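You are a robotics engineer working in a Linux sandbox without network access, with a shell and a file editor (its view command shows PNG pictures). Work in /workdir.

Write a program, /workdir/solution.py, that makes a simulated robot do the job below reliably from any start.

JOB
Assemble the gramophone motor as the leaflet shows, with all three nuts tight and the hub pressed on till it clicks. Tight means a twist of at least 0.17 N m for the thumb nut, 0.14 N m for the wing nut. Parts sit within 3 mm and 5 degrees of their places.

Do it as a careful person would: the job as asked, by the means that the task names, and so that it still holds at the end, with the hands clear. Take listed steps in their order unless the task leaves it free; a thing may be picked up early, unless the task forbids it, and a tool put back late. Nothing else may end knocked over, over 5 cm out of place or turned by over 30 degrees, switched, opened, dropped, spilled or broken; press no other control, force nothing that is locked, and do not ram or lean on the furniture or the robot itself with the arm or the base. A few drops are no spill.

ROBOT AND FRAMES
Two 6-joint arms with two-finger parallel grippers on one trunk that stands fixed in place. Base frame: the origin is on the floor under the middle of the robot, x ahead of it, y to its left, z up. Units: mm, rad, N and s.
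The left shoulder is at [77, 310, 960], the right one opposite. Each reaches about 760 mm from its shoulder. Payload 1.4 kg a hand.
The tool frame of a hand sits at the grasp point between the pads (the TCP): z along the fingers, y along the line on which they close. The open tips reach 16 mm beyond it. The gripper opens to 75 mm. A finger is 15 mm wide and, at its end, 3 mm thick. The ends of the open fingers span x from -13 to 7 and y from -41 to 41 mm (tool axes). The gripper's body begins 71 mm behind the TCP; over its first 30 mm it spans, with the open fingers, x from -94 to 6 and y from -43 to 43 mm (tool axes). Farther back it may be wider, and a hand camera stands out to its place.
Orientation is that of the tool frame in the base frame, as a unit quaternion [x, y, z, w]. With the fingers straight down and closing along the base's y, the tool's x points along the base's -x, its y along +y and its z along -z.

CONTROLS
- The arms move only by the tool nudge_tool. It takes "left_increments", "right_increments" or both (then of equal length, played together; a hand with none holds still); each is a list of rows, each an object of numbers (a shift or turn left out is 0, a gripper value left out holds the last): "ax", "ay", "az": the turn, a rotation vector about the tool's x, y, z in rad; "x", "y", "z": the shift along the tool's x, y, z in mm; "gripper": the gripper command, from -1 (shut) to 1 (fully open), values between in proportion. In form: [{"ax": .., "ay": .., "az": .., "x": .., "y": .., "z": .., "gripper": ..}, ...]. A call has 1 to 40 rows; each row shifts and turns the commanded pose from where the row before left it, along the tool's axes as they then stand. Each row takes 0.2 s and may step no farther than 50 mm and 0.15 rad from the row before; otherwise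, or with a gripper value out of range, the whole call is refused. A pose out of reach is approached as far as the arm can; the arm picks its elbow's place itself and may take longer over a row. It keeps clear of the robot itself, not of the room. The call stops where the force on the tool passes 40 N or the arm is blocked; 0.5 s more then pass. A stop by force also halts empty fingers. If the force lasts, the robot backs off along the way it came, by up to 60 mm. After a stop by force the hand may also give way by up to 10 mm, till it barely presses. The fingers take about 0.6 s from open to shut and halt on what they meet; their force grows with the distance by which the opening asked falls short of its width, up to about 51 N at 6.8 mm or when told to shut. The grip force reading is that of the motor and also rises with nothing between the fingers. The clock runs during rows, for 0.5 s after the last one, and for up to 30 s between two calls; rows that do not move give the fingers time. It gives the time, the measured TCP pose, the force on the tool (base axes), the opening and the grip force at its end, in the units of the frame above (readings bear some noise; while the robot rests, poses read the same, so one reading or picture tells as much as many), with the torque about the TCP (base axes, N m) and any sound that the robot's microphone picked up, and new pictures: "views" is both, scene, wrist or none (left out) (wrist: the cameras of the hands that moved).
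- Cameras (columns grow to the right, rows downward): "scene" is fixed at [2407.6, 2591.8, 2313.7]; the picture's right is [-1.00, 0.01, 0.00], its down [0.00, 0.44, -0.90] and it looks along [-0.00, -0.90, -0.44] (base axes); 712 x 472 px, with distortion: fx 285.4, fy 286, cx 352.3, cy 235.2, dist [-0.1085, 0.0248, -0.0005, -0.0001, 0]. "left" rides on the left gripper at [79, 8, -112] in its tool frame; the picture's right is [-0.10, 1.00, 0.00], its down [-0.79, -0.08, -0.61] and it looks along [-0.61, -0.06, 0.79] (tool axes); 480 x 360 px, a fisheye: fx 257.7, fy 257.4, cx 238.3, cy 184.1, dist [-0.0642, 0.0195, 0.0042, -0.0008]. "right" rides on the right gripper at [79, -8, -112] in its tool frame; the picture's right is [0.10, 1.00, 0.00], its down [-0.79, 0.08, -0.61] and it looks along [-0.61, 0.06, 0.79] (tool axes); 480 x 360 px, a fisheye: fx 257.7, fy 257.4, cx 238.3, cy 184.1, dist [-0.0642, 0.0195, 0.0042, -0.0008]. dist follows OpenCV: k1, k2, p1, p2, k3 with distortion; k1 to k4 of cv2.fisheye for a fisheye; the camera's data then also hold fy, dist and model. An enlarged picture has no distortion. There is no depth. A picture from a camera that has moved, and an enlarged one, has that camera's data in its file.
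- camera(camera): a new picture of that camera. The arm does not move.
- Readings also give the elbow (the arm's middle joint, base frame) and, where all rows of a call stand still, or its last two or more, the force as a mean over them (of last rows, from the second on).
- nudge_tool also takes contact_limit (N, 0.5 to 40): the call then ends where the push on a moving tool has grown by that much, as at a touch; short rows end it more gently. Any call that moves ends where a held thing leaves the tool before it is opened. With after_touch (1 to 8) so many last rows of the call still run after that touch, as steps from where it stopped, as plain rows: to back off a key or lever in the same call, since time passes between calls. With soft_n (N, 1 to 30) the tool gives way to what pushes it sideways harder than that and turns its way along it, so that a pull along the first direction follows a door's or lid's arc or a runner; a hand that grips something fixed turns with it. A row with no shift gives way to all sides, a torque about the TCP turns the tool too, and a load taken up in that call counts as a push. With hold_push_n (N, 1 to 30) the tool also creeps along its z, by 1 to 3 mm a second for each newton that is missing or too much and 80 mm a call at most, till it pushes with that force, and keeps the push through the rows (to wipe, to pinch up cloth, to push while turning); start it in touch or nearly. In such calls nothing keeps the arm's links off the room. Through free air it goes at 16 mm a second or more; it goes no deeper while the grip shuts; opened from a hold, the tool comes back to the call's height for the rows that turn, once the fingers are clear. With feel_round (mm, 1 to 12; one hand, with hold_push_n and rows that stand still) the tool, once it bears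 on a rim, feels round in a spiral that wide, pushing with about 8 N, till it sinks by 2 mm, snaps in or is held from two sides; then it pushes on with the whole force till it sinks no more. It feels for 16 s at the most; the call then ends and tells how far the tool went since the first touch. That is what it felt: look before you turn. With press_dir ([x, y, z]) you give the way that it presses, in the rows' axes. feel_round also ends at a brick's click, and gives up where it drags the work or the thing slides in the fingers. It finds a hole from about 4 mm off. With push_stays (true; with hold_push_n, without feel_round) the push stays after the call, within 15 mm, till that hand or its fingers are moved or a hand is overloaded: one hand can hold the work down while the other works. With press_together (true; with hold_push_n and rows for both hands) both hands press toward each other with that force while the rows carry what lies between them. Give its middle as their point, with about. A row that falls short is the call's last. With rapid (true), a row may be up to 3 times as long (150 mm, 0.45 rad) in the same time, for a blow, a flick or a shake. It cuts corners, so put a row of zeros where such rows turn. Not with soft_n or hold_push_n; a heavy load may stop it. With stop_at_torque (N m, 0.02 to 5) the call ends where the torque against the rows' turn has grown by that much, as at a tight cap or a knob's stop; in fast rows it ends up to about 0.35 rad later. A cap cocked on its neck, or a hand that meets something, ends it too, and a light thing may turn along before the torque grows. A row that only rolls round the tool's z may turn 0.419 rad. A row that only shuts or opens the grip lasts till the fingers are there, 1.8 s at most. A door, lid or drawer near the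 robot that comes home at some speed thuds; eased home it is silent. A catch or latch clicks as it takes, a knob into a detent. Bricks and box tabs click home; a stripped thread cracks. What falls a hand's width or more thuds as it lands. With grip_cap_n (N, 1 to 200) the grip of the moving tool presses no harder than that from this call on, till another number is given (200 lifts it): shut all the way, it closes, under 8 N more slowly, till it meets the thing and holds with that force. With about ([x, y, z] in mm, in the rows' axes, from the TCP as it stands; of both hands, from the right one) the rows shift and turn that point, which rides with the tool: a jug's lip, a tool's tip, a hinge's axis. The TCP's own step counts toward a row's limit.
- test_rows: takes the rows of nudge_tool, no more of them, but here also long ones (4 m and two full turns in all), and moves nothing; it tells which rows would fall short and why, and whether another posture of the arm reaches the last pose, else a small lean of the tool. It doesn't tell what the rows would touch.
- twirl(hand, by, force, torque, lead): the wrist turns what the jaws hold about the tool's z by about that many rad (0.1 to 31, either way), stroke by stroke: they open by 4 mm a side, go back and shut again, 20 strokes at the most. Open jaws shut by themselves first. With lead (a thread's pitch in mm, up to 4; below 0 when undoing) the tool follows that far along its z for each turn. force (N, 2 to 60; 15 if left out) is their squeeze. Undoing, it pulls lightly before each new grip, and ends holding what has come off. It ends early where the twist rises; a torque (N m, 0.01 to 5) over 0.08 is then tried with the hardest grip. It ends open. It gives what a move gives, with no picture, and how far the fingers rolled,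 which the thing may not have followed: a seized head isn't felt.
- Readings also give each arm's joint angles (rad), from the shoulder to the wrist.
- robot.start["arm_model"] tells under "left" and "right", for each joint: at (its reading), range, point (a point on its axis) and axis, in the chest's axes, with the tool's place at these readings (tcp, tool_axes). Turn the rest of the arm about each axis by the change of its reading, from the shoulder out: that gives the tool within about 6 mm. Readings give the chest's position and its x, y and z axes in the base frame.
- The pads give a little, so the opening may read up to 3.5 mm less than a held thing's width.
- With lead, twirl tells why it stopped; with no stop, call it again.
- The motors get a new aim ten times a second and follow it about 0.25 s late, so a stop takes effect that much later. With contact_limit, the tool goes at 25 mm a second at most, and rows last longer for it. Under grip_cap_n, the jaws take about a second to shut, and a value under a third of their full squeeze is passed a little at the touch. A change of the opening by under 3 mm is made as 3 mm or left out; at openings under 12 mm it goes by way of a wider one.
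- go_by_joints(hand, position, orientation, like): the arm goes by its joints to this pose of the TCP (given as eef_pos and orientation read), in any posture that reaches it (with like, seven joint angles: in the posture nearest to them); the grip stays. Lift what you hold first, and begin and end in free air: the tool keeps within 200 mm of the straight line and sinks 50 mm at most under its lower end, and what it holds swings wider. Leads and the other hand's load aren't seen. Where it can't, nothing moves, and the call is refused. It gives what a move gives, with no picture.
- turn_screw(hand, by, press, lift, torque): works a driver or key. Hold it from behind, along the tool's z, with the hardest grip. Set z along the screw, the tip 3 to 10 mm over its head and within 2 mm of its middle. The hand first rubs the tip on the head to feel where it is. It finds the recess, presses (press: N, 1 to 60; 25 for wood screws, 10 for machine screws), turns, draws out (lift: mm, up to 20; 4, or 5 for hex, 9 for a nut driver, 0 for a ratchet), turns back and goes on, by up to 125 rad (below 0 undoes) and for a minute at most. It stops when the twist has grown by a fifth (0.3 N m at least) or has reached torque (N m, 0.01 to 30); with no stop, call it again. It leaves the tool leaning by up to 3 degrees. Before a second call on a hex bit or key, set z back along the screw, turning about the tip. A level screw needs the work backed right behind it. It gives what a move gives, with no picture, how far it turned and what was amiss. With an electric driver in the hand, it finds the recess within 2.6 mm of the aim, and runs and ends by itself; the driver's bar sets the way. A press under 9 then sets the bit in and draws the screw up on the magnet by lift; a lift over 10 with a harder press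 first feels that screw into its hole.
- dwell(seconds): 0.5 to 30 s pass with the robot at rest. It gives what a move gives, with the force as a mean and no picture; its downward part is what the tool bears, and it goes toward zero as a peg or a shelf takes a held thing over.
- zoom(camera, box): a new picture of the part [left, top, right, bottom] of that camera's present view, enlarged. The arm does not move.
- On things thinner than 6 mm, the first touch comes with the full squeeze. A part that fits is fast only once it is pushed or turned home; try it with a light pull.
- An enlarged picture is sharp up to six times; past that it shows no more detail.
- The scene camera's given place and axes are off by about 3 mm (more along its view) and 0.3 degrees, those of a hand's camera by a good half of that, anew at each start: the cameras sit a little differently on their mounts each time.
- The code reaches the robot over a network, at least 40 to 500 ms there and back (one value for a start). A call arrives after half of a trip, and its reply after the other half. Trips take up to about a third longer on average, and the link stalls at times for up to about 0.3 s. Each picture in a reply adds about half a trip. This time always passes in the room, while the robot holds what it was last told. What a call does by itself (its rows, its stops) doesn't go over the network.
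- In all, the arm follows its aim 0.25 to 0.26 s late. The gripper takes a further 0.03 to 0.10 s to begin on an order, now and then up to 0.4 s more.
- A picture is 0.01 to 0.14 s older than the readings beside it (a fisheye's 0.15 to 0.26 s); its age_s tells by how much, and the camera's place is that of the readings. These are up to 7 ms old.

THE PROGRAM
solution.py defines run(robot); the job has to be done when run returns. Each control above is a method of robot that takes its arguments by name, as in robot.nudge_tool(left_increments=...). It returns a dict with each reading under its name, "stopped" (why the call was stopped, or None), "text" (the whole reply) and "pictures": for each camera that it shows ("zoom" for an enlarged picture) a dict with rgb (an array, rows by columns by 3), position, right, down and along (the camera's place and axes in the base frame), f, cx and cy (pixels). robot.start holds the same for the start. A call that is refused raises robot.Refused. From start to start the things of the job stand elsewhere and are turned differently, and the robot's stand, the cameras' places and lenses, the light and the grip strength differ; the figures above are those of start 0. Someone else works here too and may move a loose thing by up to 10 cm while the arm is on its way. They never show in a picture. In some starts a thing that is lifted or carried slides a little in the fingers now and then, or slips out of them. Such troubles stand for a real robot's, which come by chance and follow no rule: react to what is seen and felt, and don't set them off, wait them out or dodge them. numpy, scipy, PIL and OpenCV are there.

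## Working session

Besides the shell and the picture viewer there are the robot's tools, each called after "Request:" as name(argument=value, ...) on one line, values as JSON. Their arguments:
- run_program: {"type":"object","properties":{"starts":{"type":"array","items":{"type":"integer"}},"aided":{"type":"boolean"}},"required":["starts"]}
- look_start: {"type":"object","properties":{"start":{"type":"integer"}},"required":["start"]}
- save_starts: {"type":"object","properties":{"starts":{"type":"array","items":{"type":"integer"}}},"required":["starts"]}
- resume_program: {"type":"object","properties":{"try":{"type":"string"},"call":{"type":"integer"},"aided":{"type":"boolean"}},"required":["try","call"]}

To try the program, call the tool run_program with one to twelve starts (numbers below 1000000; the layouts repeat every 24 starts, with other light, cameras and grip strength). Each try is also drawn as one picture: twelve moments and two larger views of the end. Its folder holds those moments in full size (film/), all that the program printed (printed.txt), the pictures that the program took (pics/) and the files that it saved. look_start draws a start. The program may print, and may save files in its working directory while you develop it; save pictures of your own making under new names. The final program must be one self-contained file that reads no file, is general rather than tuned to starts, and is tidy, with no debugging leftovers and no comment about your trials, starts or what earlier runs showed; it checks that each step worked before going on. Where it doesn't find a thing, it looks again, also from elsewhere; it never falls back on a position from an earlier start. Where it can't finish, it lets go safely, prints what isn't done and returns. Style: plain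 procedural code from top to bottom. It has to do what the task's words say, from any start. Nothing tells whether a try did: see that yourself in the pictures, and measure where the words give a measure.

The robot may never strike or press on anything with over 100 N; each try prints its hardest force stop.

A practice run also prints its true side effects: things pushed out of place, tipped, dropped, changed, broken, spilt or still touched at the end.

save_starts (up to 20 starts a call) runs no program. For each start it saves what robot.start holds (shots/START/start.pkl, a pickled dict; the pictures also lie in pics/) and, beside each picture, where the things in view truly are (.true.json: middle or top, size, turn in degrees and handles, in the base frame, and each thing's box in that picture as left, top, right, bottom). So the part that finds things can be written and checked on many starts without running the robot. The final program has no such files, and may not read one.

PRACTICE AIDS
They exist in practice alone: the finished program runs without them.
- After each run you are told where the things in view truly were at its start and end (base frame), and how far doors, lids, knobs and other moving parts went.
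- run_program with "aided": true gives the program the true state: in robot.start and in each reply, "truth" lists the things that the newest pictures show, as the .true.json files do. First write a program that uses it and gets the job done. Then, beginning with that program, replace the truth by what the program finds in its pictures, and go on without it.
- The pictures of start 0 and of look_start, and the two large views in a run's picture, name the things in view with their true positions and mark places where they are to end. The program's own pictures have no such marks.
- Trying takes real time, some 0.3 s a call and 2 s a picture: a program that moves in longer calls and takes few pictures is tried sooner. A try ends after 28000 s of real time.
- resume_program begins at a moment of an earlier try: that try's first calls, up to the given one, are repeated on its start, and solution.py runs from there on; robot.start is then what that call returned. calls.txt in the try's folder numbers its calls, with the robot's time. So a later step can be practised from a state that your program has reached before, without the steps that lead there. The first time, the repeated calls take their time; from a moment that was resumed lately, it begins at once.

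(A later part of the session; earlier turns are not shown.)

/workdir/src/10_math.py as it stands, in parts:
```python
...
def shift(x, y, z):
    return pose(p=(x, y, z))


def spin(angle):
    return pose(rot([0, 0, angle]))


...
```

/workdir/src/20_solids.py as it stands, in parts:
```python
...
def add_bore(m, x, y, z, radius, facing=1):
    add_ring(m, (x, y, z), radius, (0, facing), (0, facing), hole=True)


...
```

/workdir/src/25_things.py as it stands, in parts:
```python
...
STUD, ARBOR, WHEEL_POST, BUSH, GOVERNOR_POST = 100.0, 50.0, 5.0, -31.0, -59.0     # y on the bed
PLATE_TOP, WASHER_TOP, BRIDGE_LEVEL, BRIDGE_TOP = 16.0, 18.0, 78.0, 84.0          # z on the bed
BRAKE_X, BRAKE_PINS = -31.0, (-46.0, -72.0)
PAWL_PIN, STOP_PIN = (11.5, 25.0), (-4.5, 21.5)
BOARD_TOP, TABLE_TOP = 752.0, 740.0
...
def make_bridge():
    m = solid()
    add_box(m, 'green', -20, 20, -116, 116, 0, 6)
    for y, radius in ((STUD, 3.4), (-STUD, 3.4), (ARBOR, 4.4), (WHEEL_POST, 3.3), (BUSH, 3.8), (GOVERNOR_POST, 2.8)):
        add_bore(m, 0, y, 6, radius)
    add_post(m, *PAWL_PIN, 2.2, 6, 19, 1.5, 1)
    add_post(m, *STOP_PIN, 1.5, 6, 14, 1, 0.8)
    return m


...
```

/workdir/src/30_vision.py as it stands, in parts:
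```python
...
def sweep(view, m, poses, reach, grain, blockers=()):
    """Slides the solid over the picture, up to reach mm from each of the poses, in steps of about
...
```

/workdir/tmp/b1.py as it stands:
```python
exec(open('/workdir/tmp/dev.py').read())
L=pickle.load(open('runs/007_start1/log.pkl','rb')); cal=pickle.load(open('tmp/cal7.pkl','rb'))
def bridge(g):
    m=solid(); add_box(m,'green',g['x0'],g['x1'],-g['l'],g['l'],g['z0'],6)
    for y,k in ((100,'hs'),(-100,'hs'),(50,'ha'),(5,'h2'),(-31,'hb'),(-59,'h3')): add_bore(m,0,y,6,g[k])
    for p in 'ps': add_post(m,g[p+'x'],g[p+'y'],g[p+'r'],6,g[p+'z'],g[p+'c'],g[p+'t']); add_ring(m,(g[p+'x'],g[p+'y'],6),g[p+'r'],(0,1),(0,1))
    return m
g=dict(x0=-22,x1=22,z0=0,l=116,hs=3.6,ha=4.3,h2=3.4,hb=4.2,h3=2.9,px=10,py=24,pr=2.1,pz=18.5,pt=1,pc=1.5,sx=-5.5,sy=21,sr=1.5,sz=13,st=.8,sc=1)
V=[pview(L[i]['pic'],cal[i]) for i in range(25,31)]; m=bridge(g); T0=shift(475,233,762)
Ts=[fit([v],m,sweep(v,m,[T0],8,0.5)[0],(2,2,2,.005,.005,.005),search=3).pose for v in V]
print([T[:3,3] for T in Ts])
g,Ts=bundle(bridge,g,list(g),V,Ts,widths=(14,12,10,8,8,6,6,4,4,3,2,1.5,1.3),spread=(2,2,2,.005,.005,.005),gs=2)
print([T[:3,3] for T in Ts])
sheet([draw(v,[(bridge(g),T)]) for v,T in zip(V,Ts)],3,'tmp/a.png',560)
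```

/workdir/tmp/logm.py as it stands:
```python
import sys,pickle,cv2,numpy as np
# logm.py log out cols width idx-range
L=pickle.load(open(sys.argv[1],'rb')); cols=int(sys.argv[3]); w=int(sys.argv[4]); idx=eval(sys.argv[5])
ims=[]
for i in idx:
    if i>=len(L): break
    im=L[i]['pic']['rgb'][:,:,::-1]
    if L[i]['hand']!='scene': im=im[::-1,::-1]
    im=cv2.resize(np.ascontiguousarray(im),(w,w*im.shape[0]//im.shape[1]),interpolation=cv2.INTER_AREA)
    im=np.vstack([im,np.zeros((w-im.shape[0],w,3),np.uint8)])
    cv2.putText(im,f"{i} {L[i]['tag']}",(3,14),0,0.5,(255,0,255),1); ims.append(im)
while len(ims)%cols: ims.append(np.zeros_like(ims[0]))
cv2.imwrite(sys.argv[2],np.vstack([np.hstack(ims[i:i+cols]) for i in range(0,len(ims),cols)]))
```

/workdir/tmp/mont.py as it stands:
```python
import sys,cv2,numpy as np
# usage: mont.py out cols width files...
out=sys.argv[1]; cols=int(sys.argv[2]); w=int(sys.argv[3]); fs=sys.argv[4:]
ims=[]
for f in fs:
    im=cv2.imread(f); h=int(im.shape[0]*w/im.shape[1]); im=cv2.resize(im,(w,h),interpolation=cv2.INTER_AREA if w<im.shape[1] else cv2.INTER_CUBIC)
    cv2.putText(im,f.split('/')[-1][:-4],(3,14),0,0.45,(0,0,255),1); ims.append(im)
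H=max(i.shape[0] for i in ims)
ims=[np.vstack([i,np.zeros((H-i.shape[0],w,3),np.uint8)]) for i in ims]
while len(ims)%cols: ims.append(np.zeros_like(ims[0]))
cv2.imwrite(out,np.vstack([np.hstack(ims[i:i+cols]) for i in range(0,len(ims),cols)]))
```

View /workdir/tmp/a.png

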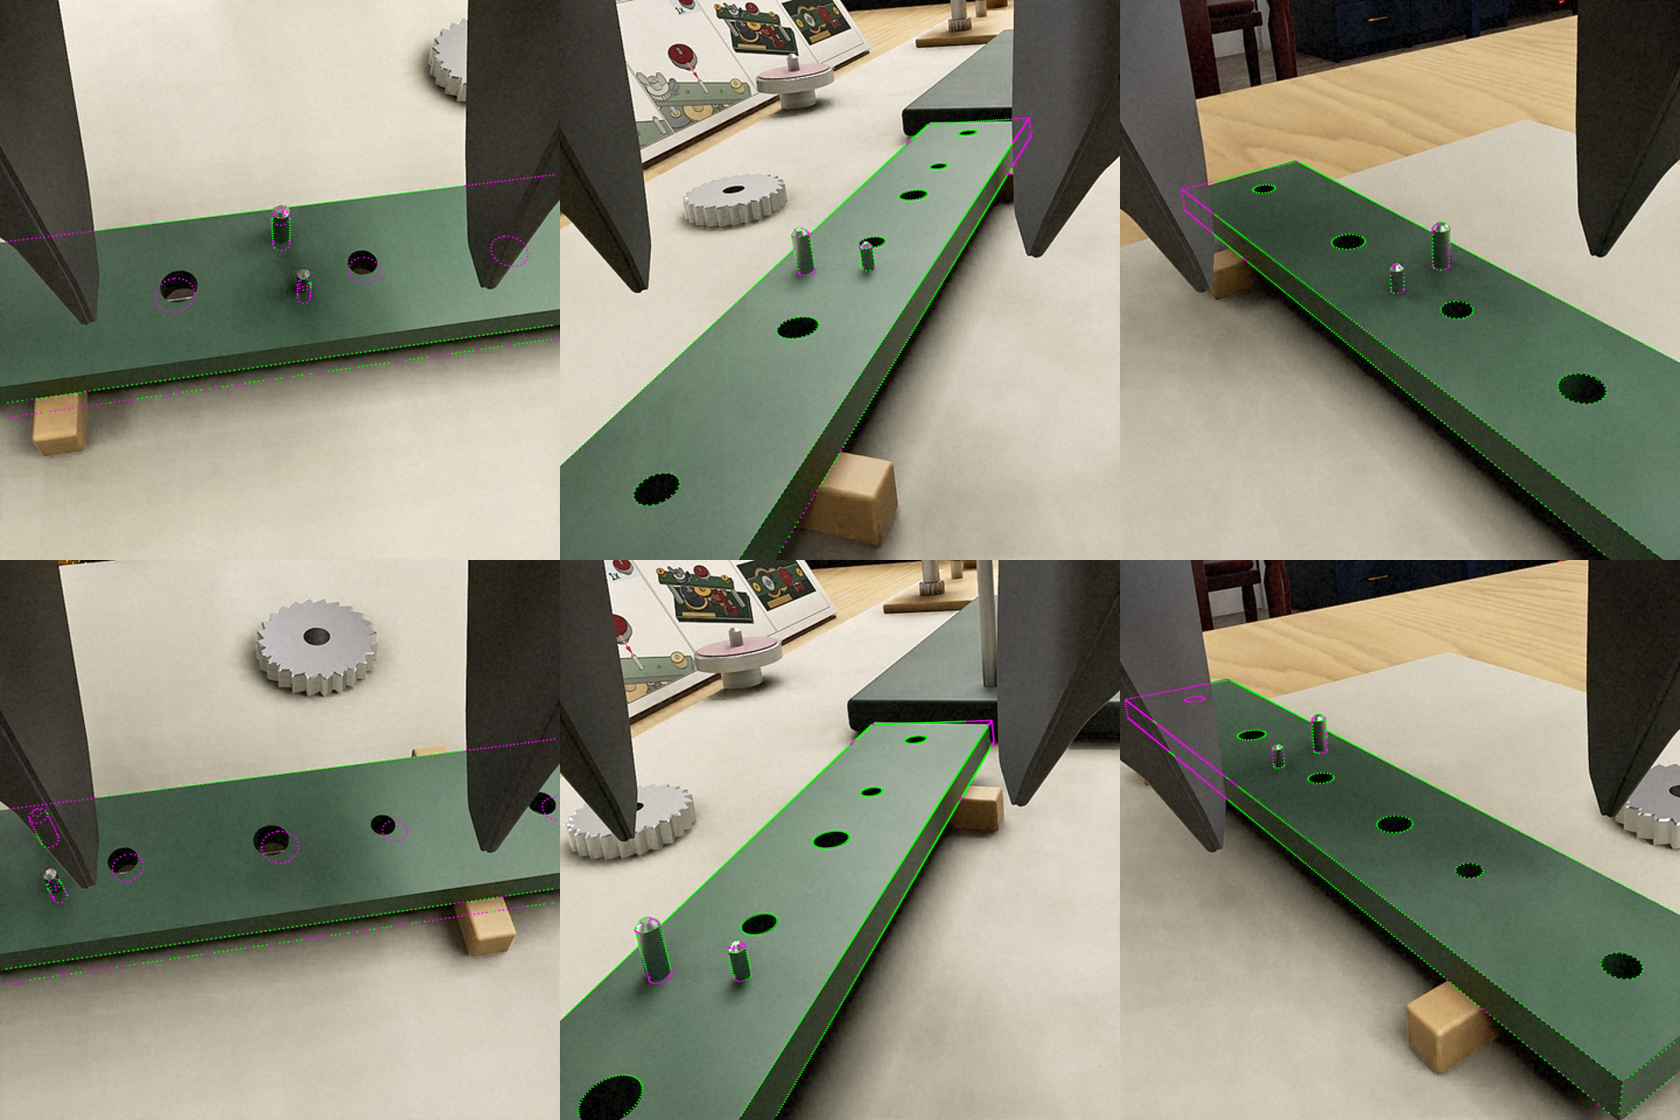

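```bash
cd /workdir; python3 - <<'EOF'
s=open('tmp/b1.py').read()
s=s.replace("x0=-22,x1=22","x0=-20,x1=20").replace("px=10,py=24","px=11,py=23.5")
s=s.replace("Ts=[fit([v],m,sweep(v,m,[T0],8,0.5)[0],(2,2,2,.005,.005,.005),search=3).pose for v in V]",
"Ts=[max((fit([v],m,T,(2,2,2,.005,.005,.005),search=1.0) for T in sweep(v,m,[shift(0,0,dz)@T0@spin(a*DEG) for dz in (-3,0,3) for a in (-.5,0,.5)],6,0.4)[:4]),key=lambda f:f.score).pose for v in V]")
s=s.replace("widths=(14,12,10,8,8,6,6,4,4,3,2,1.5,1.3)","widths=(5,4,4,3,3,2,2,1.5,1.3,1.3)").replace(",3,'tmp/a.png',560)",",3,'tmp/a.png',400)")
open('tmp/b1.py','w').write(s)
EOF
python3 tmp/b1.py; python3 tmp/logm.py runs/007_start1/log.pkl tmp/b.png 3 520 "range(3)"
```

```text
[array([474.65, 235.38, 766.51]), array([476.  , 233.48, 763.38]), array([475.75, 235.05, 764.  ]), array([475.88, 234.19, 764.42]), array([476.28, 234.01, 763.79]), array([474.12, 234.37, 764.57])]
x0=-20.04(0.04) x1=20.06(0.05) z0=-1.92(0.04) l=116.02(0.09) hs=3.46(0.04) ha=4.46(0.04) h2=3.54(0.04) hb=4.34(0.04) h3=2.94(0.06) px=10.89(0.06) py=23.53(0.06) pr=2.13(0.04) pz=17.09(0.12) pt=1.11(0.12) pc=1.09(0.16) sx=-5.04(0.06) sy=20.55(0.07) sr=1.48(0.04) sz=12.99(0.15) st=0.60(0.13) sc=1.04(0.18) score 0.77
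[array([476.22, 235.25, 764.37]), array([475.99, 233.52, 763.39]), array([475.57, 234.9 , 764.16]), array([476.16, 234.19, 764.03]), array([476.26, 234.04, 763.79]), array([474.9 , 235.76, 763.83])]
```

View /workdir/tmp/a.png

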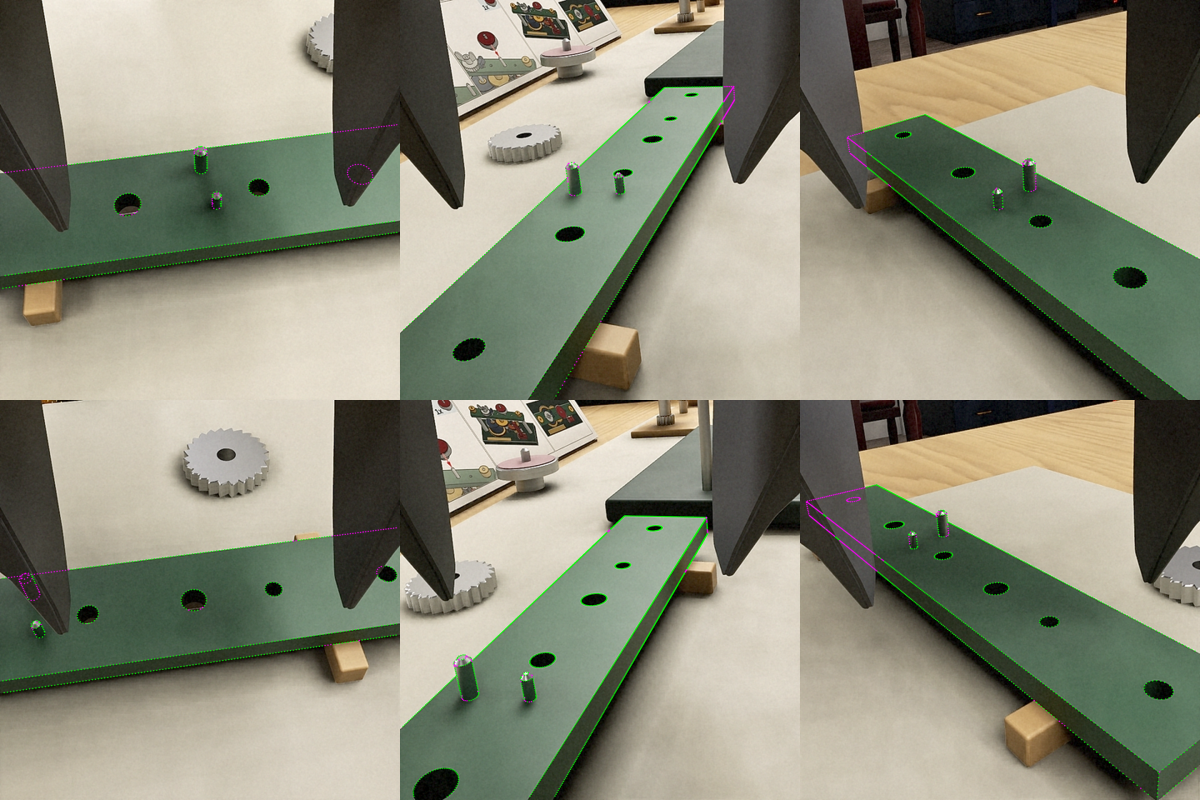

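```bash
cd /workdir; python3 - <<'EOF'
s=open('src/25_things.py').read()
s=s.replace("16.0, 18.0, 78.0, 84.0","16.0, 18.0, 78.0, 86.0").replace("(11.5, 25.0), (-4.5, 21.5)","(10.9, 23.5), (-5.0, 20.55)")
s=s.replace("-116, 116, 0, 6)","-116, 116, 0, 8)").replace("((STUD, 3.4), (-STUD, 3.4), (ARBOR, 4.4), (WHEEL_POST, 3.3), (BUSH, 3.8), (GOVERNOR_POST, 2.8))","((STUD, 3.45), (-STUD, 3.45), (ARBOR, 4.45), (WHEEL_POST, 3.5), (BUSH, 4.35), (GOVERNOR_POST, 2.95))")
s=s.replace("add_bore(m, 0, y, 6, radius)","add_bore(m, 0, y, 8, radius)").replace("*PAWL_PIN, 2.2, 6, 19, 1.5, 1)","*PAWL_PIN, 2.15, 8, 19, 1.1, 1.1)").replace("*STOP_PIN, 1.5, 6, 14, 1, 0.8)","*STOP_PIN, 1.5, 8, 15, 1, 0.6)")
open('src/25_things.py','w').write(s)
EOF
ls runs/00[245]*/pics pics | head -60; python3 tmp/mont.py tmp/a.png 6 260 $(ls runs/004*/pics/*.png runs/005*/pics/*.png | head -24)
```

```text
pics:

runs/002_start1/pics:
000_left.json
000_left.png
000_right.json
000_right.png
000_scene.json
000_scene.png

runs/004_start1/pics:
000_left.json
000_left.png
000_right.json
000_right.png
000_scene.json
000_scene.png
001_zoom.json
001_zoom.png
002_zoom.json
002_zoom.png
003_zoom.json
003_zoom.png
004_zoom.json
004_zoom.png
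005_zoom.json
005_zoom.png
006_zoom.json
006_zoom.png
007_zoom.json
007_zoom.png
008_zoom.json
008_zoom.png
009_zoom.json
009_zoom.png
010_zoom.json
010_zoom.png

runs/005_start1/pics:
000_left.json
000_left.png
000_right.json
000_right.png
000_scene.json
000_scene.png
103_zoom.json
103_zoom.png
104_zoom.json
104_zoom.png
105_zoom.json
105_zoom.png
106_zoom.json
106_zoom.png
107_left.json
107_left.png
```

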